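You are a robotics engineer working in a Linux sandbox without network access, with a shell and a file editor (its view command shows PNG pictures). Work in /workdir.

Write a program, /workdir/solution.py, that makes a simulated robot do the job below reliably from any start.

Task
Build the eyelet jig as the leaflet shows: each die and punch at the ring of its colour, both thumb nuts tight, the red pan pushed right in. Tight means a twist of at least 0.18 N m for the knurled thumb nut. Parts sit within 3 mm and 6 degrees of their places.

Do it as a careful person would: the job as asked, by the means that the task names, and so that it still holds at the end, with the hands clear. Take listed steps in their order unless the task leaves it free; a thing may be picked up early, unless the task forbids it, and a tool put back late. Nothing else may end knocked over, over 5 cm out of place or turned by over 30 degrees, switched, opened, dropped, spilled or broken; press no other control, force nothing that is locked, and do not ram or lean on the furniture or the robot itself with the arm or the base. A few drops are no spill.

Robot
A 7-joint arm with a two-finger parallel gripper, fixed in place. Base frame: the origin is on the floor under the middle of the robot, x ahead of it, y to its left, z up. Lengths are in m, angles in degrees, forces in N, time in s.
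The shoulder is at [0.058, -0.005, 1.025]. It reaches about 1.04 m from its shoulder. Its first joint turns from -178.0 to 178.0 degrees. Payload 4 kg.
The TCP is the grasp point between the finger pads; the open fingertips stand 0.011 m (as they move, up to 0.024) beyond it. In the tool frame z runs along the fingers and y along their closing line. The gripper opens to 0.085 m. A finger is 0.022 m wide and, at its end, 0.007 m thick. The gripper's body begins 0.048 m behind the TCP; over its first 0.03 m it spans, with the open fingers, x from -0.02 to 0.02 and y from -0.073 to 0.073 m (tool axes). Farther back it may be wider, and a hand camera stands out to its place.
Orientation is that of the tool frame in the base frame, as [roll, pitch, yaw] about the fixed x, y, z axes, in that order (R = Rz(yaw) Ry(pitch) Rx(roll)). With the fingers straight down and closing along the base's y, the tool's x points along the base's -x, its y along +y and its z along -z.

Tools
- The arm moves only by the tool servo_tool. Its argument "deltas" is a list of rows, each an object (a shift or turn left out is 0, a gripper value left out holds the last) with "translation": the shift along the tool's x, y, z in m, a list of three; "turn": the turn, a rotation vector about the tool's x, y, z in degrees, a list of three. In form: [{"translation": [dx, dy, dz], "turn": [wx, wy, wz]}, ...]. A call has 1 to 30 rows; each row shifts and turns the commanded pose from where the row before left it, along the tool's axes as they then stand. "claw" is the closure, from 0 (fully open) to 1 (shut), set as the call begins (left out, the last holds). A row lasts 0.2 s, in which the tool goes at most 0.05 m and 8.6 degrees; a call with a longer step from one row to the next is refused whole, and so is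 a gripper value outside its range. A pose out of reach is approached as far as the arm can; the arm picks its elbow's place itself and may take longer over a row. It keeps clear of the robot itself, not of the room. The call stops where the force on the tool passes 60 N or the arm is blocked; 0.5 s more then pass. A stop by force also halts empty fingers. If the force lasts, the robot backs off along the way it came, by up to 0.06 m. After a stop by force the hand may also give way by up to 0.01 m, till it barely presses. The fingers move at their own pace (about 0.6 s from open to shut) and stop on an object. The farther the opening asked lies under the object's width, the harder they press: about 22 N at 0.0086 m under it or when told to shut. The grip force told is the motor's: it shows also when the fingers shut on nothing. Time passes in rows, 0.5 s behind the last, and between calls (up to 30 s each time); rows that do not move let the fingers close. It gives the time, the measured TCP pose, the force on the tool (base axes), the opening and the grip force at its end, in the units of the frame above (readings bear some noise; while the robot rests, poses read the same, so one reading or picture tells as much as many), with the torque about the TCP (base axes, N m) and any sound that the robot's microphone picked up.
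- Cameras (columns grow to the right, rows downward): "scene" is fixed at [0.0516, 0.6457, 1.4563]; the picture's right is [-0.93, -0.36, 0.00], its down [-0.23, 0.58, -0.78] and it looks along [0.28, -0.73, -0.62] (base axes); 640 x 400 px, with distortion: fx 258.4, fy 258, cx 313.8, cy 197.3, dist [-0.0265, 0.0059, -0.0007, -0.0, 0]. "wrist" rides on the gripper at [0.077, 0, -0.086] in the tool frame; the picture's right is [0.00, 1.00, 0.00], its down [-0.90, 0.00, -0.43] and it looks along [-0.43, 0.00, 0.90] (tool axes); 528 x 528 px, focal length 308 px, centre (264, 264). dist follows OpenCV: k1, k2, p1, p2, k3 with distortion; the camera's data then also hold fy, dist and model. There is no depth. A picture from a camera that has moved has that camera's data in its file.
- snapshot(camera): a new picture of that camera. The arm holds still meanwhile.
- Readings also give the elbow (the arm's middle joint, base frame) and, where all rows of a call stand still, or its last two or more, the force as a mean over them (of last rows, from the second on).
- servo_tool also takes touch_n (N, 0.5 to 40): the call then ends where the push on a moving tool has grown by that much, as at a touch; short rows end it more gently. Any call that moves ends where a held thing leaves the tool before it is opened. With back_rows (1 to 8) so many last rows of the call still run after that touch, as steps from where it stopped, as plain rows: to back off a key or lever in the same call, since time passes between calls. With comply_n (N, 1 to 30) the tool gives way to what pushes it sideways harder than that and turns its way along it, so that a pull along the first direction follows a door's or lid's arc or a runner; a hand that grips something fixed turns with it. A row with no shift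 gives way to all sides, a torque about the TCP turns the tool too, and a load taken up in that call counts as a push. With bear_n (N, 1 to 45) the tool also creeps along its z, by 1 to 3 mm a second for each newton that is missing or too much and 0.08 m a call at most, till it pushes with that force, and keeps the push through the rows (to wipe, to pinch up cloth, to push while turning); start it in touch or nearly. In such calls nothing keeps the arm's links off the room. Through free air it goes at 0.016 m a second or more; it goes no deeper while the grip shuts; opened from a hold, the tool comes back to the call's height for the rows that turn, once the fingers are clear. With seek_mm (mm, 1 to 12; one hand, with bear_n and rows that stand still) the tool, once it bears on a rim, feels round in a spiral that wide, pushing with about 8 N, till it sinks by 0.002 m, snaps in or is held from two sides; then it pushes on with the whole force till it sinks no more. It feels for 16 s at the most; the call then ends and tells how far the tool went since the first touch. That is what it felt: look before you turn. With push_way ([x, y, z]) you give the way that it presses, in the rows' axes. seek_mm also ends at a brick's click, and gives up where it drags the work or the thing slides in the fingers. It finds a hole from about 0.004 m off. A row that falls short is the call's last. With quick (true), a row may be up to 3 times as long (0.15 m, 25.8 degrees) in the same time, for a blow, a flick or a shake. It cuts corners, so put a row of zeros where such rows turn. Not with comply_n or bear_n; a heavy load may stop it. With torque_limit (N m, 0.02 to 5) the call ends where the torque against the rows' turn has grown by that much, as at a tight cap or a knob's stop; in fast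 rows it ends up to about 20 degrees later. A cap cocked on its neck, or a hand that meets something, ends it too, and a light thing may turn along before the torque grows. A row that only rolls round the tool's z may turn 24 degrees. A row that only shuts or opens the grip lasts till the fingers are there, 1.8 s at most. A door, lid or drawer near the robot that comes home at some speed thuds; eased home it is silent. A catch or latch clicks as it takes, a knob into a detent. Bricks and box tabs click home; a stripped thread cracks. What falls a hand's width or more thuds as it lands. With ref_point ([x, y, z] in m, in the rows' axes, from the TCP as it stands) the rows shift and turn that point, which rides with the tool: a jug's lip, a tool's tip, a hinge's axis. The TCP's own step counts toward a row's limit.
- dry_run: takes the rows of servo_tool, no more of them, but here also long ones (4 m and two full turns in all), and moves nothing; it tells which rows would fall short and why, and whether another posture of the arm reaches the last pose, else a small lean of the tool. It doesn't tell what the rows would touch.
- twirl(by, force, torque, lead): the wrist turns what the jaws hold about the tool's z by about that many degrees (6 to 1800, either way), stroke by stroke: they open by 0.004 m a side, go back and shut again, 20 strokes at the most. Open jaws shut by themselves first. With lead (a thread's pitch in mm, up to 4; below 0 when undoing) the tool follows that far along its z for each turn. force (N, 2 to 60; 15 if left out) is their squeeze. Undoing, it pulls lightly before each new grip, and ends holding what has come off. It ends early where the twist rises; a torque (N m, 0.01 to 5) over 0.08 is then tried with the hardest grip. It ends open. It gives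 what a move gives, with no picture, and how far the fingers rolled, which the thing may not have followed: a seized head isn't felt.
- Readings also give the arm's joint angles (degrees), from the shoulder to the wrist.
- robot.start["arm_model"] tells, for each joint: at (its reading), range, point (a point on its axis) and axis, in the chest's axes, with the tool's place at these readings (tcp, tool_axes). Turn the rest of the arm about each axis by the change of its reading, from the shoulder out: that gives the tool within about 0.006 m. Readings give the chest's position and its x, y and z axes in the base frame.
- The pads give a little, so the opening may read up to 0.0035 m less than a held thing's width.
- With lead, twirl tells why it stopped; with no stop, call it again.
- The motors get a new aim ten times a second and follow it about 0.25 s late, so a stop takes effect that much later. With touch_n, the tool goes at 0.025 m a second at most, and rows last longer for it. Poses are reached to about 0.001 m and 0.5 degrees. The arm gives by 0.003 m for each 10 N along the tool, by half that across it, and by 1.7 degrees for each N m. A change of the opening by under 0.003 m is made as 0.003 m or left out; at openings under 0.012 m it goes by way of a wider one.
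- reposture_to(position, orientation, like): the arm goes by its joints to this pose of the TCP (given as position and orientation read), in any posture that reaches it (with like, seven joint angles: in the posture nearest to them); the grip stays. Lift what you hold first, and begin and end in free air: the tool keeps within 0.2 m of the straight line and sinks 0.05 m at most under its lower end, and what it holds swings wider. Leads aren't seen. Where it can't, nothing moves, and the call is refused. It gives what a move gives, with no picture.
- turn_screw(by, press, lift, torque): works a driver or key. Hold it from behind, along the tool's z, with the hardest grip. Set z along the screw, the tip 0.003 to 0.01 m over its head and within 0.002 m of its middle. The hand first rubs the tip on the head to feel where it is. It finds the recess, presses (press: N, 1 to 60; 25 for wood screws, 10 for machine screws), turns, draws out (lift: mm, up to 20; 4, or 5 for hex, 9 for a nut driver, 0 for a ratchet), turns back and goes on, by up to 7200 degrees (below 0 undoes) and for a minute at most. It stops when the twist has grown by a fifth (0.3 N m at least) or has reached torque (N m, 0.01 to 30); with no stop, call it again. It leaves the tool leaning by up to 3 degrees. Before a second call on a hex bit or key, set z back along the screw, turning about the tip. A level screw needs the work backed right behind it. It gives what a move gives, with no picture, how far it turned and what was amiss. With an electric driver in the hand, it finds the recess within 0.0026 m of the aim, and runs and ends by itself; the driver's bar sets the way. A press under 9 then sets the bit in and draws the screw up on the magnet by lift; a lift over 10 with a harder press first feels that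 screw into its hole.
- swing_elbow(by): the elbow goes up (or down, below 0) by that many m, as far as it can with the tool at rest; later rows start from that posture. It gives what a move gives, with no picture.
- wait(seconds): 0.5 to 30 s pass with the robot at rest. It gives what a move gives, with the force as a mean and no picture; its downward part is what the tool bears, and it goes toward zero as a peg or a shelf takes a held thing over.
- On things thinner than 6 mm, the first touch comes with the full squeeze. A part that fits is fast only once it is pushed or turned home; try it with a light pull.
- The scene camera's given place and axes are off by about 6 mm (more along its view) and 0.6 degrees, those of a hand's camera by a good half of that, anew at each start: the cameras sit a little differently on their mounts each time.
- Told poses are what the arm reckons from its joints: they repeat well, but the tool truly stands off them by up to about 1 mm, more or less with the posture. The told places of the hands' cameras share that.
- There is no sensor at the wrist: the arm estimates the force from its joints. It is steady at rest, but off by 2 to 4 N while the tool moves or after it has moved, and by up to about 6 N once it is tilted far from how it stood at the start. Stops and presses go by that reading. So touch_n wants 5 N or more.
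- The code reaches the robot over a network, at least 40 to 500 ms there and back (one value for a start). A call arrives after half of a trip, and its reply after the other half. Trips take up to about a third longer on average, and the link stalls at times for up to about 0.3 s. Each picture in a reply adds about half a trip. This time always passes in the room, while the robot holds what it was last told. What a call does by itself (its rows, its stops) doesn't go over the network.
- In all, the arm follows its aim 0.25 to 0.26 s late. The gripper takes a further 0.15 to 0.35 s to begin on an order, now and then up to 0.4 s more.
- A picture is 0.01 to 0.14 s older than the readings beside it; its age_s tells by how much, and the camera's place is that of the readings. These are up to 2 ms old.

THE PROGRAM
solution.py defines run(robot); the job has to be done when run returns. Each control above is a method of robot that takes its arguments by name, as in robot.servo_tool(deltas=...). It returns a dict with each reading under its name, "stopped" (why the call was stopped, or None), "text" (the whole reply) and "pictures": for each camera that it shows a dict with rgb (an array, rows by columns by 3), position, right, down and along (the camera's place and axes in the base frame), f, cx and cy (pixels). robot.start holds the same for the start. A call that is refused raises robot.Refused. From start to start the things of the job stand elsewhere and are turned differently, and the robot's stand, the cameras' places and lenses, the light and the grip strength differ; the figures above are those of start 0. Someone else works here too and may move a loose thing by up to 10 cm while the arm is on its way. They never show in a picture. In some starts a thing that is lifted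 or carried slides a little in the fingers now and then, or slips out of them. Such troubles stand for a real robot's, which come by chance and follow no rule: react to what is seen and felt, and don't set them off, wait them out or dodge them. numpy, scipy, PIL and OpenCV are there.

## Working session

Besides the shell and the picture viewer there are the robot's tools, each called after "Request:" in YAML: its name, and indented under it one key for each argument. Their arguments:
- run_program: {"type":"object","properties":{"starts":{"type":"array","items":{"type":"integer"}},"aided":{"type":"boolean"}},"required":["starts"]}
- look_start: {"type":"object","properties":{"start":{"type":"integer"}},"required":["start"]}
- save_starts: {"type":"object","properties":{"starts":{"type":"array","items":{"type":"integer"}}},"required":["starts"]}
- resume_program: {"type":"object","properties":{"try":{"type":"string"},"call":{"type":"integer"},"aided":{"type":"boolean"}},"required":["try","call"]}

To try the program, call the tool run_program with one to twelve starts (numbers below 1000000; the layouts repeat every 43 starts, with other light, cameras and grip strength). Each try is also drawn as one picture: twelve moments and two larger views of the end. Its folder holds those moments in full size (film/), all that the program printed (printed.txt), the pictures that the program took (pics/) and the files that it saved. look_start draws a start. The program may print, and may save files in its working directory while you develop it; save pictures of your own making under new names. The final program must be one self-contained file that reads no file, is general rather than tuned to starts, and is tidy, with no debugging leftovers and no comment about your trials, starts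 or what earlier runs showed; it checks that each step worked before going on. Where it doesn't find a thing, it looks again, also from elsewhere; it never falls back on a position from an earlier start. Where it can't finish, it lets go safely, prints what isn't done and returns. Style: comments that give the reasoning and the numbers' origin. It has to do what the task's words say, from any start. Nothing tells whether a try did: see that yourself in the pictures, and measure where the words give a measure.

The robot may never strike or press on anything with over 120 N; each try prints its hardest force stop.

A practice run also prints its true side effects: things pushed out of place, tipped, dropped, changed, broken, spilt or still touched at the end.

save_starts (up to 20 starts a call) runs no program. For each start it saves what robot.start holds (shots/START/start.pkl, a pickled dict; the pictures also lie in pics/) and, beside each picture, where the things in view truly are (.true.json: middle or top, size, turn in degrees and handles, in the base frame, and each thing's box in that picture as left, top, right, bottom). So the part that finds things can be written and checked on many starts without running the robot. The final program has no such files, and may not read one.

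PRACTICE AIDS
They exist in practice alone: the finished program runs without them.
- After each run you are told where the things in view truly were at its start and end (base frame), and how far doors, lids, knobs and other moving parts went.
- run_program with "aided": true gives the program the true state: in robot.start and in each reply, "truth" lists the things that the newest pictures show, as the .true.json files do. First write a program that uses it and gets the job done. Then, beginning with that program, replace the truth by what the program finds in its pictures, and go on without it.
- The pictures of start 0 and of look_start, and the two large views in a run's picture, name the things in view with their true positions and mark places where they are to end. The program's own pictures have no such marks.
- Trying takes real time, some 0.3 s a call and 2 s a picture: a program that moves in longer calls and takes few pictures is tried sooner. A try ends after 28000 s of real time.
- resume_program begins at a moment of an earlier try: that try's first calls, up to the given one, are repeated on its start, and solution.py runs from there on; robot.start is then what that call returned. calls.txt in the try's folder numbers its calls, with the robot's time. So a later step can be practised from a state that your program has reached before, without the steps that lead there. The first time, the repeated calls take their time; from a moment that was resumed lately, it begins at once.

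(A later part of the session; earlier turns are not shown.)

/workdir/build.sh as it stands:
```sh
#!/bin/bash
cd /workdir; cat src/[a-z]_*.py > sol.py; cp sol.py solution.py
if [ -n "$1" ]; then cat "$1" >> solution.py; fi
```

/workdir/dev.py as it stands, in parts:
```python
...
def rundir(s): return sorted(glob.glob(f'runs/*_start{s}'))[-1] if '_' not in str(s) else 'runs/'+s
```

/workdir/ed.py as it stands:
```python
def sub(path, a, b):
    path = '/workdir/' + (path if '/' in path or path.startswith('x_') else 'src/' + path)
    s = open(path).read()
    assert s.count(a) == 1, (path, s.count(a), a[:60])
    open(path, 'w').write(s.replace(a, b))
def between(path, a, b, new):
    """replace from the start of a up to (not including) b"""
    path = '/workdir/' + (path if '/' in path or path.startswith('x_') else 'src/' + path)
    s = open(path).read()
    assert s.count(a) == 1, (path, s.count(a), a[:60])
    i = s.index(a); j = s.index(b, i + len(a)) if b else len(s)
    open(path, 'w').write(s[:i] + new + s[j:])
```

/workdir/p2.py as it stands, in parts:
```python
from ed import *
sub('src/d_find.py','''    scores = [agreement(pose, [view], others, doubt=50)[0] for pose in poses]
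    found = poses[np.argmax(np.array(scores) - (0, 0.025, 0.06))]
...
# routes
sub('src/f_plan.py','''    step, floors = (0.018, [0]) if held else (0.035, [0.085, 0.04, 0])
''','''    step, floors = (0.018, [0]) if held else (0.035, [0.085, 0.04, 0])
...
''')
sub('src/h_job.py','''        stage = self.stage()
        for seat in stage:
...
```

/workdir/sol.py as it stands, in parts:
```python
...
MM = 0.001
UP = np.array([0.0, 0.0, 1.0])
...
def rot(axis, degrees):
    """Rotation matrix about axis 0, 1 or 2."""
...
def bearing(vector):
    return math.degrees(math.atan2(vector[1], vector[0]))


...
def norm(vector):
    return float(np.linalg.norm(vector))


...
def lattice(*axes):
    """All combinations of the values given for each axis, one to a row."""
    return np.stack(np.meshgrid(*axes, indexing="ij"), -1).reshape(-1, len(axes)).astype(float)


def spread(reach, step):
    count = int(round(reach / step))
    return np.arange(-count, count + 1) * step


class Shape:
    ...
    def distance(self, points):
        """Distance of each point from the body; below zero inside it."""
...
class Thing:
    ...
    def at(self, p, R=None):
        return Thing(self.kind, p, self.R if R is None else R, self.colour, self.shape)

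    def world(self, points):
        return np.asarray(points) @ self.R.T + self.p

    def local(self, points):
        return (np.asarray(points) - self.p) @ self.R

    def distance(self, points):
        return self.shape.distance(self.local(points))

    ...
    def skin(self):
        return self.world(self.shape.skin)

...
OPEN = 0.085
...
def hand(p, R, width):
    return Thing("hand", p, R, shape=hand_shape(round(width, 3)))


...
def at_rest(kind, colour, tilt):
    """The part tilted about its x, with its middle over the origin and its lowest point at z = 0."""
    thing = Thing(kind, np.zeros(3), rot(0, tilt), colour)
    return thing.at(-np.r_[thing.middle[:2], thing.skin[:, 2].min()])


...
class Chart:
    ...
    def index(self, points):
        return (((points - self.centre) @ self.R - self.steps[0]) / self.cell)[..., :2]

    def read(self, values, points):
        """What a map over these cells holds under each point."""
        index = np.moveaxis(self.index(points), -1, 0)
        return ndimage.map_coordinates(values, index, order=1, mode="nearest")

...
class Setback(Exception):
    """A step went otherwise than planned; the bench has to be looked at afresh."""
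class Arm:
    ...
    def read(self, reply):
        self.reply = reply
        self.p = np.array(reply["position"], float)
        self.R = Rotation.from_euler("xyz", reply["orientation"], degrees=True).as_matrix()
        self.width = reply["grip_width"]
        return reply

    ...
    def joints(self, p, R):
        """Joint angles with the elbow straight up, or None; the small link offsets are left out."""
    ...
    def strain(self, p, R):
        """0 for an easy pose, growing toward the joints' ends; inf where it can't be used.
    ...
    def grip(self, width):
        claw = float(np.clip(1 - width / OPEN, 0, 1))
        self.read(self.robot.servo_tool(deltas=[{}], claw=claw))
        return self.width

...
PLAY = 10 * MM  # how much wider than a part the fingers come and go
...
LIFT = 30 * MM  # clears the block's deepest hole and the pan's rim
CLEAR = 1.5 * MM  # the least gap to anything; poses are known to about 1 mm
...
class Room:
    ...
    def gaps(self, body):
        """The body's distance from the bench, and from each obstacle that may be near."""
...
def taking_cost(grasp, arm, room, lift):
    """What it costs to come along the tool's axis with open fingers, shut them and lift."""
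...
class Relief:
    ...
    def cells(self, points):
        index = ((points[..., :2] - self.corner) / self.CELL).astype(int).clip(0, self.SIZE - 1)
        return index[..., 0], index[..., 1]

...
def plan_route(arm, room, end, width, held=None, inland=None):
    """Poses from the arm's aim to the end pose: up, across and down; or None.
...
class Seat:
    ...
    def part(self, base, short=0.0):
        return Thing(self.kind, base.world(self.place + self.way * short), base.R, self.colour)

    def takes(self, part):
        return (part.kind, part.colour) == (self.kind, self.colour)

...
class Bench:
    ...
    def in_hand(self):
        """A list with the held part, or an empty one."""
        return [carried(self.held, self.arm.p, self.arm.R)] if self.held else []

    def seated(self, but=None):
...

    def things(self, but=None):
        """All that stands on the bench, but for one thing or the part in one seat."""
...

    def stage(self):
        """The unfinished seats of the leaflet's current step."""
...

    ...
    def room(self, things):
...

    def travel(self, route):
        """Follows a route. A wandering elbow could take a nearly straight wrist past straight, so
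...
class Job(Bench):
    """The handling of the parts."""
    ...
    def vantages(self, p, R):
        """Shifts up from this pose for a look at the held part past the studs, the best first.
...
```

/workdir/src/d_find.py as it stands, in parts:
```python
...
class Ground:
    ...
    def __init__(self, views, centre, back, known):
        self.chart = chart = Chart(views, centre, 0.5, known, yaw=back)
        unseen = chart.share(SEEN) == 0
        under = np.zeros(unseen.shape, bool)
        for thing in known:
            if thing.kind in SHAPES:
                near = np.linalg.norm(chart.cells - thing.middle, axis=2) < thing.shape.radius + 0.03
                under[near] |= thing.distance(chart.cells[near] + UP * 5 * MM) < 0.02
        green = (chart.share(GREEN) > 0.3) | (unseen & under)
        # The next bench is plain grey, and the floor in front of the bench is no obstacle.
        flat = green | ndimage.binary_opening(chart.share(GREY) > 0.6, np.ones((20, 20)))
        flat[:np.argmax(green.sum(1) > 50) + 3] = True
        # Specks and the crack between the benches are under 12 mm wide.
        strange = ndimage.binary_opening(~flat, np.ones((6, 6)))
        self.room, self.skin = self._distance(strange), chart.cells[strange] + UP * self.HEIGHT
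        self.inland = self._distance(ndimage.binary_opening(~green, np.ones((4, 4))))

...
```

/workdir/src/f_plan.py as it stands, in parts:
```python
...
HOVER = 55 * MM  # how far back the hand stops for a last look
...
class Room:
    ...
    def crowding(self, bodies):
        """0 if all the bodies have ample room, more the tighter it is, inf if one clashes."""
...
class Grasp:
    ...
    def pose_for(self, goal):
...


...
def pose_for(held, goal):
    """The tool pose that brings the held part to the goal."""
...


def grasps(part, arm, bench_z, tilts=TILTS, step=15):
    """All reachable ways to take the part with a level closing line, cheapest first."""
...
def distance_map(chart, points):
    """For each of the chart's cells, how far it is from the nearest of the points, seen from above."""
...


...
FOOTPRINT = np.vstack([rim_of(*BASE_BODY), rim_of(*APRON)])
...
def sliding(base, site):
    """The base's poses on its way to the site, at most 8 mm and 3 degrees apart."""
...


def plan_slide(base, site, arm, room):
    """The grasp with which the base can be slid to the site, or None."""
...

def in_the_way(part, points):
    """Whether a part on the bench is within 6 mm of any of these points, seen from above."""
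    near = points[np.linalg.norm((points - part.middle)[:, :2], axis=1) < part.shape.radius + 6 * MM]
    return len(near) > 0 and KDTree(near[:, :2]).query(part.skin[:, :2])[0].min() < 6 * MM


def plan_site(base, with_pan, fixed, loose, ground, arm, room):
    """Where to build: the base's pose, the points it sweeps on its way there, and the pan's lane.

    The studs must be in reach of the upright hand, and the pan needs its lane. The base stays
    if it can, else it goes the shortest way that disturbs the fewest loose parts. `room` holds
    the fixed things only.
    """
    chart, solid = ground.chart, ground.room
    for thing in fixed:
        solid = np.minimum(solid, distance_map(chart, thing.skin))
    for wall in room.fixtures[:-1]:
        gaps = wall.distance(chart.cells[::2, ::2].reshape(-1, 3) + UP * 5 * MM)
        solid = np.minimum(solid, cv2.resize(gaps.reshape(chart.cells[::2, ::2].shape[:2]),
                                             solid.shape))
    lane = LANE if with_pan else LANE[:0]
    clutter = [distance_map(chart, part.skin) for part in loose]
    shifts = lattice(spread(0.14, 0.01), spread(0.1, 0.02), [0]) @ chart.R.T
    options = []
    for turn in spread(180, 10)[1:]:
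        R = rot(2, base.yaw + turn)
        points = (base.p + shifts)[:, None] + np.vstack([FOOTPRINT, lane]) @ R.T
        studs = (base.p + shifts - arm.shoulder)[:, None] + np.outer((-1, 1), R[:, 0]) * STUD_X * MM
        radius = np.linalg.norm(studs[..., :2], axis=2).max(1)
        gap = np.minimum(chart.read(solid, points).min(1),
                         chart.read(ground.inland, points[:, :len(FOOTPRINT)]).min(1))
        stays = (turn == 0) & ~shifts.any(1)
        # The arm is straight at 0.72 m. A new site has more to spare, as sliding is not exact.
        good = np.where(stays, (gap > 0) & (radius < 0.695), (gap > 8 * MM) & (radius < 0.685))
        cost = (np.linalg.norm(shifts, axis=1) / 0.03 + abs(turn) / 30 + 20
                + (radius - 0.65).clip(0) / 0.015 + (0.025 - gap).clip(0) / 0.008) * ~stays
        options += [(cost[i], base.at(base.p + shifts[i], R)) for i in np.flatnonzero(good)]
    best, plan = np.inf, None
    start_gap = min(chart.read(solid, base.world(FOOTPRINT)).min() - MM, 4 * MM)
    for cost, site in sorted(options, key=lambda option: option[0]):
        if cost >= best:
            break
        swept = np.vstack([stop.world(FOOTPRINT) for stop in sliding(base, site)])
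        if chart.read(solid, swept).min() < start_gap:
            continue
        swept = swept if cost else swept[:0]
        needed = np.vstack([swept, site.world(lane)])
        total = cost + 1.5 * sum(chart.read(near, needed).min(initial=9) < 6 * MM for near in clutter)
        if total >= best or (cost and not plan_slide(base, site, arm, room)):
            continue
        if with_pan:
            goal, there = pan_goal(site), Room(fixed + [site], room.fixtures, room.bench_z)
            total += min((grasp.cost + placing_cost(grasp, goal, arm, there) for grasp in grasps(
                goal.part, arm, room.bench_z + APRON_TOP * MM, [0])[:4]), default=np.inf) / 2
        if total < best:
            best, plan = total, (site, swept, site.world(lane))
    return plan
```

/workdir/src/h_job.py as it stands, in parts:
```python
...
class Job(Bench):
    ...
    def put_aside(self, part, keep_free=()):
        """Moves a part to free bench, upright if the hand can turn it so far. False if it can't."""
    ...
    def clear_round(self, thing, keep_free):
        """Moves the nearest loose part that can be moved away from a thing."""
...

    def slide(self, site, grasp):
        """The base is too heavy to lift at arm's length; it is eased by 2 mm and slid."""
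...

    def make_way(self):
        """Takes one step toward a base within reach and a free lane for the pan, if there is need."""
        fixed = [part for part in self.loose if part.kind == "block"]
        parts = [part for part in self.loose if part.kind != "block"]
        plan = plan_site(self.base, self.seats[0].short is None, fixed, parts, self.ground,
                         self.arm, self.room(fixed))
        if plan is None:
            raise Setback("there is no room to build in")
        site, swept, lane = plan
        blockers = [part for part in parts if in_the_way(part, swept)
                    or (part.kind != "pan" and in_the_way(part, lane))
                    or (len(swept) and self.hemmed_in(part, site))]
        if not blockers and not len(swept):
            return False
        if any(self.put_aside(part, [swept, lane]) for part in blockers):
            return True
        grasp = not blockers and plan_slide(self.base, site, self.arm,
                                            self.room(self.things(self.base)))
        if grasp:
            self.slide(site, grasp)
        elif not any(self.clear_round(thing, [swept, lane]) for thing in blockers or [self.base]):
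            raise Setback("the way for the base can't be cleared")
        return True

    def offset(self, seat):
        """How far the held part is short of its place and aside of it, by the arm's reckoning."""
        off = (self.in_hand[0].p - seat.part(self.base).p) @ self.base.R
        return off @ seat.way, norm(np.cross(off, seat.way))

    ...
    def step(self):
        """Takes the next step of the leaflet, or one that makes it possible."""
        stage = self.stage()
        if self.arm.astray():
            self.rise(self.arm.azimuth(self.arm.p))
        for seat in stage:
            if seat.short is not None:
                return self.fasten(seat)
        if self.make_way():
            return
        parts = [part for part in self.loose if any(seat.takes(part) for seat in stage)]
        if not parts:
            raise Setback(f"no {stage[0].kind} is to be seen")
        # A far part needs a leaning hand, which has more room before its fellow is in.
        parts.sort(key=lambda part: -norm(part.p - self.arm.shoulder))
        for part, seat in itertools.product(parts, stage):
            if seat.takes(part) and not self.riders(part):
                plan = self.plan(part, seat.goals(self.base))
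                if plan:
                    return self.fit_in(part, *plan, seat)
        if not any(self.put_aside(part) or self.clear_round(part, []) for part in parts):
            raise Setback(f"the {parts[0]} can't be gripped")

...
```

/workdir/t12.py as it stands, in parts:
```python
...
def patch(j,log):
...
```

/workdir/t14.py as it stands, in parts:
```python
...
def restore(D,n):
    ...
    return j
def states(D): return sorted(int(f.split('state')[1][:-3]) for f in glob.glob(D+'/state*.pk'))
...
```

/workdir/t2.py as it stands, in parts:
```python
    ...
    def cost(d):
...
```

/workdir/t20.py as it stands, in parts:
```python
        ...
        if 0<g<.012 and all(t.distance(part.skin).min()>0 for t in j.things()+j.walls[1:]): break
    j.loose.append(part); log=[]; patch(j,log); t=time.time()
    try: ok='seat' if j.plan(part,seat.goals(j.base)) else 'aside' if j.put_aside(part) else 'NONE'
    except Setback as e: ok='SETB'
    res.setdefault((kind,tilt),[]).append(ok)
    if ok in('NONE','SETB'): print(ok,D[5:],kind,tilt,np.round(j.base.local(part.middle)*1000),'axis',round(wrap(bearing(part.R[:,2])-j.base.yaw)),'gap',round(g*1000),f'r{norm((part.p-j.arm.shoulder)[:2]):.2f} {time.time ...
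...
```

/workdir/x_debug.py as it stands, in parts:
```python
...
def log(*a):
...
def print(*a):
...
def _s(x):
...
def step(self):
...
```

```bash
cd /workdir && python3 - <<'EOF'
from ed import *
sub('src/f_plan.py','def plan_site(base, with_pan, fixed, loose, ground, arm, room):','def plan_site(base, with_pan, fixed, shunned, loose, ground, arm, room):')
sub('src/f_plan.py','''    if it can, else it goes the shortest way that disturbs the fewest loose parts. `room` holds
    the fixed things only.
''','''    if it can, else it goes the shortest way that disturbs the fewest loose parts. It has to draw
    back from the `shunned` ones among the fixed things. `room` holds the fixed things only.
''')
sub('src/f_plan.py','''    shifts = lattice(spread(0.14, 0.01)''','''    nooks = [distance_map(chart, part.skin) for part in shunned]
    shifts = lattice(spread(0.14, 0.01)''')
sub('src/f_plan.py','''        options += [(cost[i]''','''        for near in nooks:
            # The hand's body stands out by 75 mm.
            apart = chart.read(near, points[:, :len(FOOTPRINT)]).min(1)
            good &= apart > chart.read(near, base.world(FOOTPRINT)).min() + 0.03
            cost += (0.075 - apart).clip(0) / 0.01
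        options += [(cost[i]''')
sub('src/h_job.py','''    def make_way(self):
        """Takes one step toward a base within reach and a free lane for the pan, if there is need."""
        fixed = [part for part in self.loose if part.kind == "block"]
        parts = [part for part in self.loose if part.kind != "block"]
        plan = plan_site(self.base, self.seats[0].short is None, fixed, parts, self.ground,
                         self.arm, self.room(fixed))
''','''    def make_way(self, shunned=()):
        """Takes one step toward a base within reach, a free lane for the pan, and room round the
        `shunned` parts, if there is need."""
        fixed = [part for part in self.loose if part.kind == "block" or part in shunned]
        parts = [part for part in self.loose if part not in fixed]
        plan = plan_site(self.base, self.seats[0].short is None, fixed, shunned, parts, self.ground,
                         self.arm, self.room(fixed + self.seated()))
''')
EOF
grep -n "def plan_slide" -A14 src/f_plan.py | head -20
```

```text
345:def plan_slide(base, site, arm, room):
346-    """The grasp with which the base can be slid to the site, or None."""
347-    stops = sliding(base, site)
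348-    stops = stops[::4] + stops[-1:]
349-    for grasp in grasps(base, arm, room.bench_z, [0]):
350-        poses = [grasp.pose_for(stop) for stop in stops]
351-        hovers = [(p + UP * HOVER, R) for p, R in (poses[0], poses[-1])]
352-        if all(arm.strain(*pose) < np.inf for pose in poses + hovers):
353-            rolls = [arm.joints(*pose)[6] for pose in poses]
354-            hands = [hand(*pose, OPEN) for pose in poses + hovers]
355-            if np.abs(np.diff(rolls)).max() < 90 and room.crowding(hands) < np.inf:
356-                return grasp
357-    return None
358-
359-
```

```bash
cd /workdir && python3 - <<'EOF'
from ed import *
between('src/f_plan.py','def plan_slide(','def in_the_way(','''def plan_slide(base, site, arm, room, aboard):
    """The grasp with which the base can be slid to the site, or None. The room `aboard` holds
    the parts that go with the base."""
    stops = sliding(base, site)
    stops = stops[::4] + stops[-1:]
    for grasp in grasps(base, arm, room.bench_z, [0]):
        poses = [grasp.pose_for(stop) for stop in stops]
        hovers = [(p + UP * HOVER, R) for p, R in (poses[0], poses[-1])]
        if all(arm.strain(*pose) < np.inf for pose in poses + hovers):
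            rolls = [arm.joints(*pose)[6] for pose in poses]
            if (np.abs(np.diff(rolls)).max() < 90
                    and aboard.crowding(hand(*poses[0], width) for width in (OPEN, grasp.width)) < np.inf
                    and room.crowding(hand(*pose, OPEN) for pose in poses + hovers) < np.inf):
                return grasp
    return None


''')
sub('src/f_plan.py','loose, ground, arm, room):\n    """Where','loose, ground, arm, room, aboard):\n    """Where')
sub('src/f_plan.py','not plan_slide(base, site, arm, room))','not plan_slide(base, site, arm, room, aboard))')
sub('src/h_job.py','''        plan = plan_site(self.base, self.seats[0].short is None, fixed, shunned, parts, self.ground,
                         self.arm, self.room(fixed + self.seated()))
''','''        aboard = self.room(self.seated())
        plan = plan_site(self.base, self.seats[0].short is None, fixed, shunned, parts, self.ground,
                         self.arm, self.room(fixed), aboard)
''')
between('src/h_job.py','        grasp = not blockers and plan_slide(','    def offset(','''        grasp = not blockers and plan_slide(self.base, site, self.arm, self.room(self.loose), aboard)
        if grasp:
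            self.slide(site, grasp)
        elif not (any(self.clear_round(thing, [swept, lane]) for thing in blockers or [self.base])
                  or not shunned and self.draw_back_from(blockers)):
            raise Setback("the way for the base can't be cleared")
        return True

    def draw_back_from(self, parts):
        """Takes a step toward sliding the base off from one of the parts that lies close by it."""
        near = [part for part in parts if self.base.distance(part.skin).min() < 0.06
                and part.skin[:, 2].min() < self.base.p[2] + 3 * MM]
        return bool(near) and self.make_way(near[:1])

''')
sub('src/h_job.py','''        if not any(self.put_aside(part) or self.clear_round(part, []) for part in parts):
            raise''','''        if not (any(self.put_aside(part) or self.clear_round(part, []) for part in parts)
                or self.draw_back_from(parts)):
            raise''')
EOF
./build.sh x_debug.py; export OMP_NUM_THREADS=1; python3 t14.py 124 -1
python3 - <<'EOF'
from ed import *
between('t20.py',"    try: ok=","    res.setdefault","""    try:
        for k in range(8):
            if part.kind==kind and seat.done or not any(p is part for p in j.loose): break
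            j.loose=[p for p in j.loose if p is part or not seat.takes(p)]; j.step()
        ok='slide' if any('SLIDE' in l for l in log) else 'ok'
        if ok=='slide': print(ok,kind,tilt,[l for l in log if 'SLIDE' in l],len(log),f'{time.time()-t:.0f}s',flush=True)
    except Setback as e: ok='SETB'; print(e,log)
""")
sub('t20.py','log=[]; patch(j,log)','log=[]; patch(j,log); [setattr(s,"done",True) for s in j.stage() if s is not seat]')
EOF
(timeout 550 python3 t20.py 60 1 > /tmp/a1 2>&1 &  timeout 550 python3 t20.py 60 2 > /tmp/a2 2>&1; wait); cat /tmp/a1 /tmp/a2 | sed 's/np.str_//; s/  */ /g' | cut -c1-200
```

```text
  SLIDE [-80.    -0.28] 0 c2.0 [n11 g29] 7s
  black punch   85 h52 t40 r0.63 s0.0 c6.3 gap10 -> h-109 t-45 r0.50 s0.0 gap9 [n38 g13, n36 g7 hi15 max110] 3s
NONE 024_start118 nut 90 [-48. 58. 13.] axis -166 gap 6 r0.73 1s
NONE 024_start115 punch 85 [-67. 68. 8.] axis -146 gap 6 r0.67 6s
NONE 024_start128 nut 90 [-71. 54. 13.] axis -122 gap 4 r0.73 5s
NONE 024_start119 punch 85 [-72. -49. 8.] axis -1 gap 2 r0.60 8s
NONE 024_start113 die 180 [ 2. 57. 10.] axis 48 gap 9 r0.59 14s
NONE 024_start109 die 68 [-96. -23. 10.] axis -123 gap 1 r0.65 2s
NONE 024_start109 punch 85 [-59. 56. 8.] axis -3 gap 7 r0.72 5s
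NONE 024_start119 nut 180 [ 53. -56. 7.] axis 121 gap 6 r0.56 13s
NONE 024_start111 punch 85 [-99. 72. 8.] axis -49 gap 5 r0.78 4s
NONE 024_start118 spacer 90 [16. 54. 9.] axis 91 gap 1 r0.70 2s
NONE 024_start128 spacer 90 [-98. 51. 9.] axis -120 gap 9 r0.74 2s
NONE 024_start118 punch 85 [107. 37. 8.] axis -97 gap 8 r0.73 2s
NONE 024_start124 punch 85 [-27. 71. 8.] axis -47 gap 3 r0.70 5s
(('die'), 0) {'seat': 5}
(('die'), 68) {'NONE': 1}
(('die'), 90) {'aside': 3}
(('die'), 180) {'NONE': 1, 'aside': 2}
(('nut'), 0) {'seat': 4}
(('nut'), 90) {'NONE': 2, 'aside': 4, 'seat': 1}
(('nut'), 180) {'NONE': 1, 'aside': 3}
(('punch'), 85) {'NONE': 6, 'aside': 12, 'seat': 2}
(('spacer'), 0) {'seat': 6}
(('spacer'), 90) {'NONE': 2, 'aside': 4, 'seat': 1}
NONE 024_start113 punch 85 [-50. 56. 8.] axis 8 gap 9 r0.61 7s
NONE 024_start118 punch 85 [-91. 67. 8.] axis -22 gap 8 r0.76 3s
NONE 024_start113 nut 0 [-68. 53. 7.] axis 90 gap 3 r0.60 34s
NONE 024_start115 punch 85 [-29. 69. 8.] axis -54 gap 0 r0.68 6s
NONE 024_start113 nut 90 [-32. 62. 13.] axis -131 gap 11 r0.60 7s
NONE 024_start109 spacer 90 [-68. 58. 9.] axis -174 gap 9 r0.72 2s
NONE 024_start111 punch 85 [-60. 67. 8.] axis -26 gap 7 r0.75 4s
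NONE 024_start115 spacer 0 [-102. 38. 15.] axis 90 gap 8 r0.65 52s
NONE 024_start127 punch 85 [20. 54. 8.] axis 173 gap 7 r0.71 3s
(('die'), 0) {'seat': 2}
(('die'), 68) {'seat': 2}
(('die'), 90) {'aside': 2}
(('die'), 180) {'aside': 3}
(('nut'), 0) {'NONE': 1}
(('nut'), 90) {'aside': 4, 'NONE': 1}
(('nut'), 180) {'aside': 4}
(('punch'), 85) {'aside': 10, 'seat': 8, 'NONE': 5}
(('spacer'), 0) {'NONE': 1, 'seat': 11}
(('spacer'), 90) {'aside': 5, 'NONE': 1}Traceback (most recent call last):
  File "<stdin>", line 2, in <module>
  File "/workdir/ed.py", line 9, in between
    s = open(path).read()
        ~~~~^^^^^^
FileNotFoundError: [Errno 2] No such file or directory: '/workdir/src/t20.py'
```

```bash
cd /workdir && cat ed.py | head -12; python3 - <<'EOF'
s=open('t20.py').read()
a=s.index("    try: ok="); b=s.index("    res.setdefault")
s=s[:a]+"""    try:
        for k in range(8):
            if seat.done or not any(p is part for p in j.loose): break
            j.loose=[p for p in j.loose if p is part or not seat.takes(p)]; j.step()
        ok='slide' if any('SLIDE' in l for l in log) else 'ok'
        if ok=='slide': print(ok,kind,tilt,[l for l in log if 'SLIDE' in l],len(log),f'{time.time()-t:.0f}s',flush=True)
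    except Setback as e: ok='SETB'; print(e,log)
"""+s[b:]
s=s.replace('log=[]; patch(j,log)','log=[]; patch(j,log); [setattr(s,"done",True) for s in j.stage() if s is not seat]')
open('t20.py','w').write(s)
EOF
export OMP_NUM_THREADS=1; (timeout 570 python3 t20.py 60 1 > /tmp/a1 2>&1 &  timeout 570 python3 t20.py 60 2 > /tmp/a2 2>&1; wait); cat /tmp/a1 /tmp/a2 | grep -v "^((" | sed 's/np.str_//; s/  */ /g' | cut -c1-200
```

```text
def sub(path, a, b):
    path = '/workdir/' + (path if '/' in path or path.startswith('x_') else 'src/' + path)
    s = open(path).read()
    assert s.count(a) == 1, (path, s.count(a), a[:60])
    open(path, 'w').write(s.replace(a, b))
def between(path, a, b, new):
    """replace from the start of a up to (not including) b"""
    path = '/workdir/' + (path if '/' in path or path.startswith('x_') else 'src/' + path)
    s = open(path).read()
    assert s.count(a) == 1, (path, s.count(a), a[:60])
    i = s.index(a); j = s.index(b, i + len(a)) if b else len(s)
    open(path, 'w').write(s[:i] + new + s[j:])
slide nut 90 [' SLIDE [-69.94 2.88] 0 c0.0'] 2 3s
slide punch 85 [' SLIDE [-40.13 -19.73] 20 c2.0'] 2 8s
slide nut 90 [' SLIDE [-60.06 -19.83] 10 c0.0'] 3 13s
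slide punch 85 [' SLIDE [ 29.68 -100.09] 0 c0.0'] 2 8s
the brass die can't be gripped [' SLIDE [-60.16 -19.5 ] 0 c0.0']
SETB 024_start113 die 180 [-18. 117. 10.] axis 48 gap 9 r0.59 23s
Traceback (most recent call last):
 File "/workdir/t20.py", line 19, in <module>
 j.loose=[p for p in j.loose if p is part or not seat.takes(p)]; j.step()
 ~~~~~~^^
 File "/workdir/sol.py", line 2068, in step
 self.rise(self.arm.azimuth(self.arm.p))
 ~~~~~~~~~^^^^^^^^^^^^^^^^^^^^^^^^^^^^^^
 File "/workdir/sol.py", line 1524, in rise
 arm.line(np.r_[arm.aim_p[:2], max(arm.aim_p[2], height)])
 ~~~~~~~~^^^^^^^^^^^^^^^^^^^^^^^^^^^^^^^^^^^^^^^^^^^^^^^^^
 File "/workdir/sol.py", line 907, in line
 return self.follow([(self.aim_p + shift * i / count, turned(turn * i / count) @ self.aim_R)
 ~~~~~~~~~~~^^^^^^^^^^^^^^^^^^^^^^^^^^^^^^^^^^^^^^^^^^^^^^^^^^^^^^^^^^^^^^^^^^^^^^^^^
 File "/workdir/sol.py", line 895, in follow
 reply = self.read(self.robot.servo_tool(deltas=rows, **options))
 ^^^^^^^^^^^^^^^^^^^^^
AttributeError: 'NoneType' object has no attribute 'servo_tool'
the brass punch can't be gripped [' black punch 0 h-118 t0 r0.60 s0.0 c0.0 gap20 -> h-125 t0 r0.48 s0.0 gap105 ASIDE tilt0 c0.9', ' SLIDE [-70.16 -19.42] 0 c0.0']
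SETB 024_start113 punch 85 [-69. 126. 8.] axis 8 gap 9 r0.61 16s
the brass punch can't be gripped [' SLIDE [-69.94 2.88] 0 c2.0']
SETB 024_start118 punch 85 [-88. 137. 8.] axis -22 gap 8 r0.76 6s
slide nut 0 [' SLIDE [-60.16 -19.5 ] 10 c0.0'] 3 63s
slide punch 85 [' SLIDE [-80. 0.54] 0 c0.0'] 2 6s
Traceback (most recent call last):
 File "/workdir/t20.py", line 19, in <module>
 j.loose=[p for p in j.loose if p is part or not seat.takes(p)]; j.step()
 ~~~~~~^^
 File "/workdir/sol.py", line 2068, in step
 self.rise(self.arm.azimuth(self.arm.p))
 ~~~~~~~~~^^^^^^^^^^^^^^^^^^^^^^^^^^^^^^
 File "/workdir/sol.py", line 1524, in rise
 arm.line(np.r_[arm.aim_p[:2], max(arm.aim_p[2], height)])
 ~~~~~~~~^^^^^^^^^^^^^^^^^^^^^^^^^^^^^^^^^^^^^^^^^^^^^^^^^
 File "/workdir/sol.py", line 907, in line
 return self.follow([(self.aim_p + shift * i / count, turned(turn * i / count) @ self.aim_R)
 ~~~~~~~~~~~^^^^^^^^^^^^^^^^^^^^^^^^^^^^^^^^^^^^^^^^^^^^^^^^^^^^^^^^^^^^^^^^^^^^^^^^^
 File "/workdir/sol.py", line 895, in follow
 reply = self.read(self.robot.servo_tool(deltas=rows, **options))
 ^^^^^^^^^^^^^^^^^^^^^
AttributeError: 'NoneType' object has no attribute 'servo_tool'
```

```bash
cd /workdir && sed -i 's/^    a=j.arm$/    a=j.arm; a.astray=lambda: False/' t12.py && cat > t21.py <<'EOF'
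from t14 import *
import collections
def why(j,part):
    room=j.room(j.things(part)); C=collections.Counter(); G=grasps(part,j.arm,j.base.p[2],step=15); best=[]
    names=['bench']+[getattr(f,'kind','ground') for f in room.fixtures]
    for g in G:
        gs=np.min([room.gaps(hand(g.p-g.R[:,2]*HOVER*s,g.R,g.width+PLAY))[:len(names)] for s in (0,.5,1)],0)
        C[names[gs.argmin()] if gs.min()<CLEAR else 'free' if taking_cost(g,j.arm,room,LIFT)<np.inf else 'other']+=1
    print(len(G),dict(C),'foot',round(min(w.distance(part.skin).min() for w in j.walls)*1000),'ground',j.ground.distance(part.skin).min().round(3))
for s,kind,col,tilt,xy,ax in ((113,'die','brass',180,(2,57),48),(113,'punch','brass',85,(-50,56),8),(118,'punch','brass',85,(-91,67),-22)):
    D=rundir(s); j=[j for j in (restore(D,n) for n in states(D)) if j.stage()[0].kind==kind][0]
    m=at_rest(kind,col,tilt); Rz=rot(2,j.base.yaw+ax-bearing(m.R[:,2])); part=m.at(j.base.world(np.r_[xy,0]*MM)+Rz@m.p,Rz@m.R)
    j.base=j.base.at(j.base.p+[-.07,0,0]); why(j,part)
EOF
OMP_NUM_THREADS=1 python3 t21.py
```

```text
648 {'leaflet': 354, 'ground': 290, 'wall': 4} foot 0 ground -0.004
704 {'leaflet': 532, 'ground': 172} foot 2 ground -0.006
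336 {'ground': 317, 'leaflet': 19} foot 2 ground -0.003
```

```bash
cd /workdir && python3 - <<'EOF'
from ed import *
sub('src/d_find.py','''        # Specks and the crack''','''        # Leaflets are known as they are; a part that rolls up to one must stay within reach.
        for leaflet in (thing for thing in known if thing.kind == "leaflet"):
            flat |= leaflet.distance(chart.cells.reshape(-1, 3)).reshape(flat.shape) < 12 * MM
        # Specks and the crack''')
EOF
cat > x_drop.py <<'EOF'


# ---- practice only: let parts fall on purpose late in the carry ----
_rng = []; _dropped = set()
_line_up = Job.line_up
def line_up(self, goal, on_base):
    if not _rng: _rng.append(np.random.default_rng(int(abs(self.arm.robot.start['pictures']['wrist']['rgb'].sum()) + SALT)))
    key = tuple(np.round(self.base.local(goal.part.p) / 0.01)) + (self.held.kind,)
    if on_base and key not in _dropped:
        _dropped.add(key)
        if _rng[0].random() < CHANCE[self.held.kind]:
            p, R = pose_for(self.held, goal.part); self.spot = goal.part.middle
            v = self.vantages(p + goal.way[-1], R)[0]
            route = plan_route(self.arm, self.room(self.things()), (p + goal.way[-1] + v, R), self.arm.width, self.held, self.ground.from_edges)
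            near = [i for i, (q, _) in enumerate(route) if norm((q - p)[:2]) < 0.075]
            self.travel(route[:1 + _rng[0].choice(near)])
            log('DROP', _s(self.in_hand[0]), 'rel', self.base.local(self.in_hand[0].p) * 1000); builtins.print('drop', self.held)
            self.arm.grip(self.width + 0.012); self.arm.read(self.arm.robot.wait(seconds=1.0))
            raise Setback('on purpose')
    return _line_up(self, goal, on_base)
Job.line_up = line_up
SALT = 0
CHANCE = dict(pan=.3, die=.5, spacer=.5, bridge=.5, nut=.6, punch=.7)
_print = print
def print(*a):
    if 'on purpose' not in str(a[0]): _print(*a)
EOF
cat x_debug.py x_drop.py > /tmp/xx.py; ./build.sh /tmp/xx.py; python3 -c "import solution" ; rm -f log.txt moves.txt
```

```text
(no output)
```

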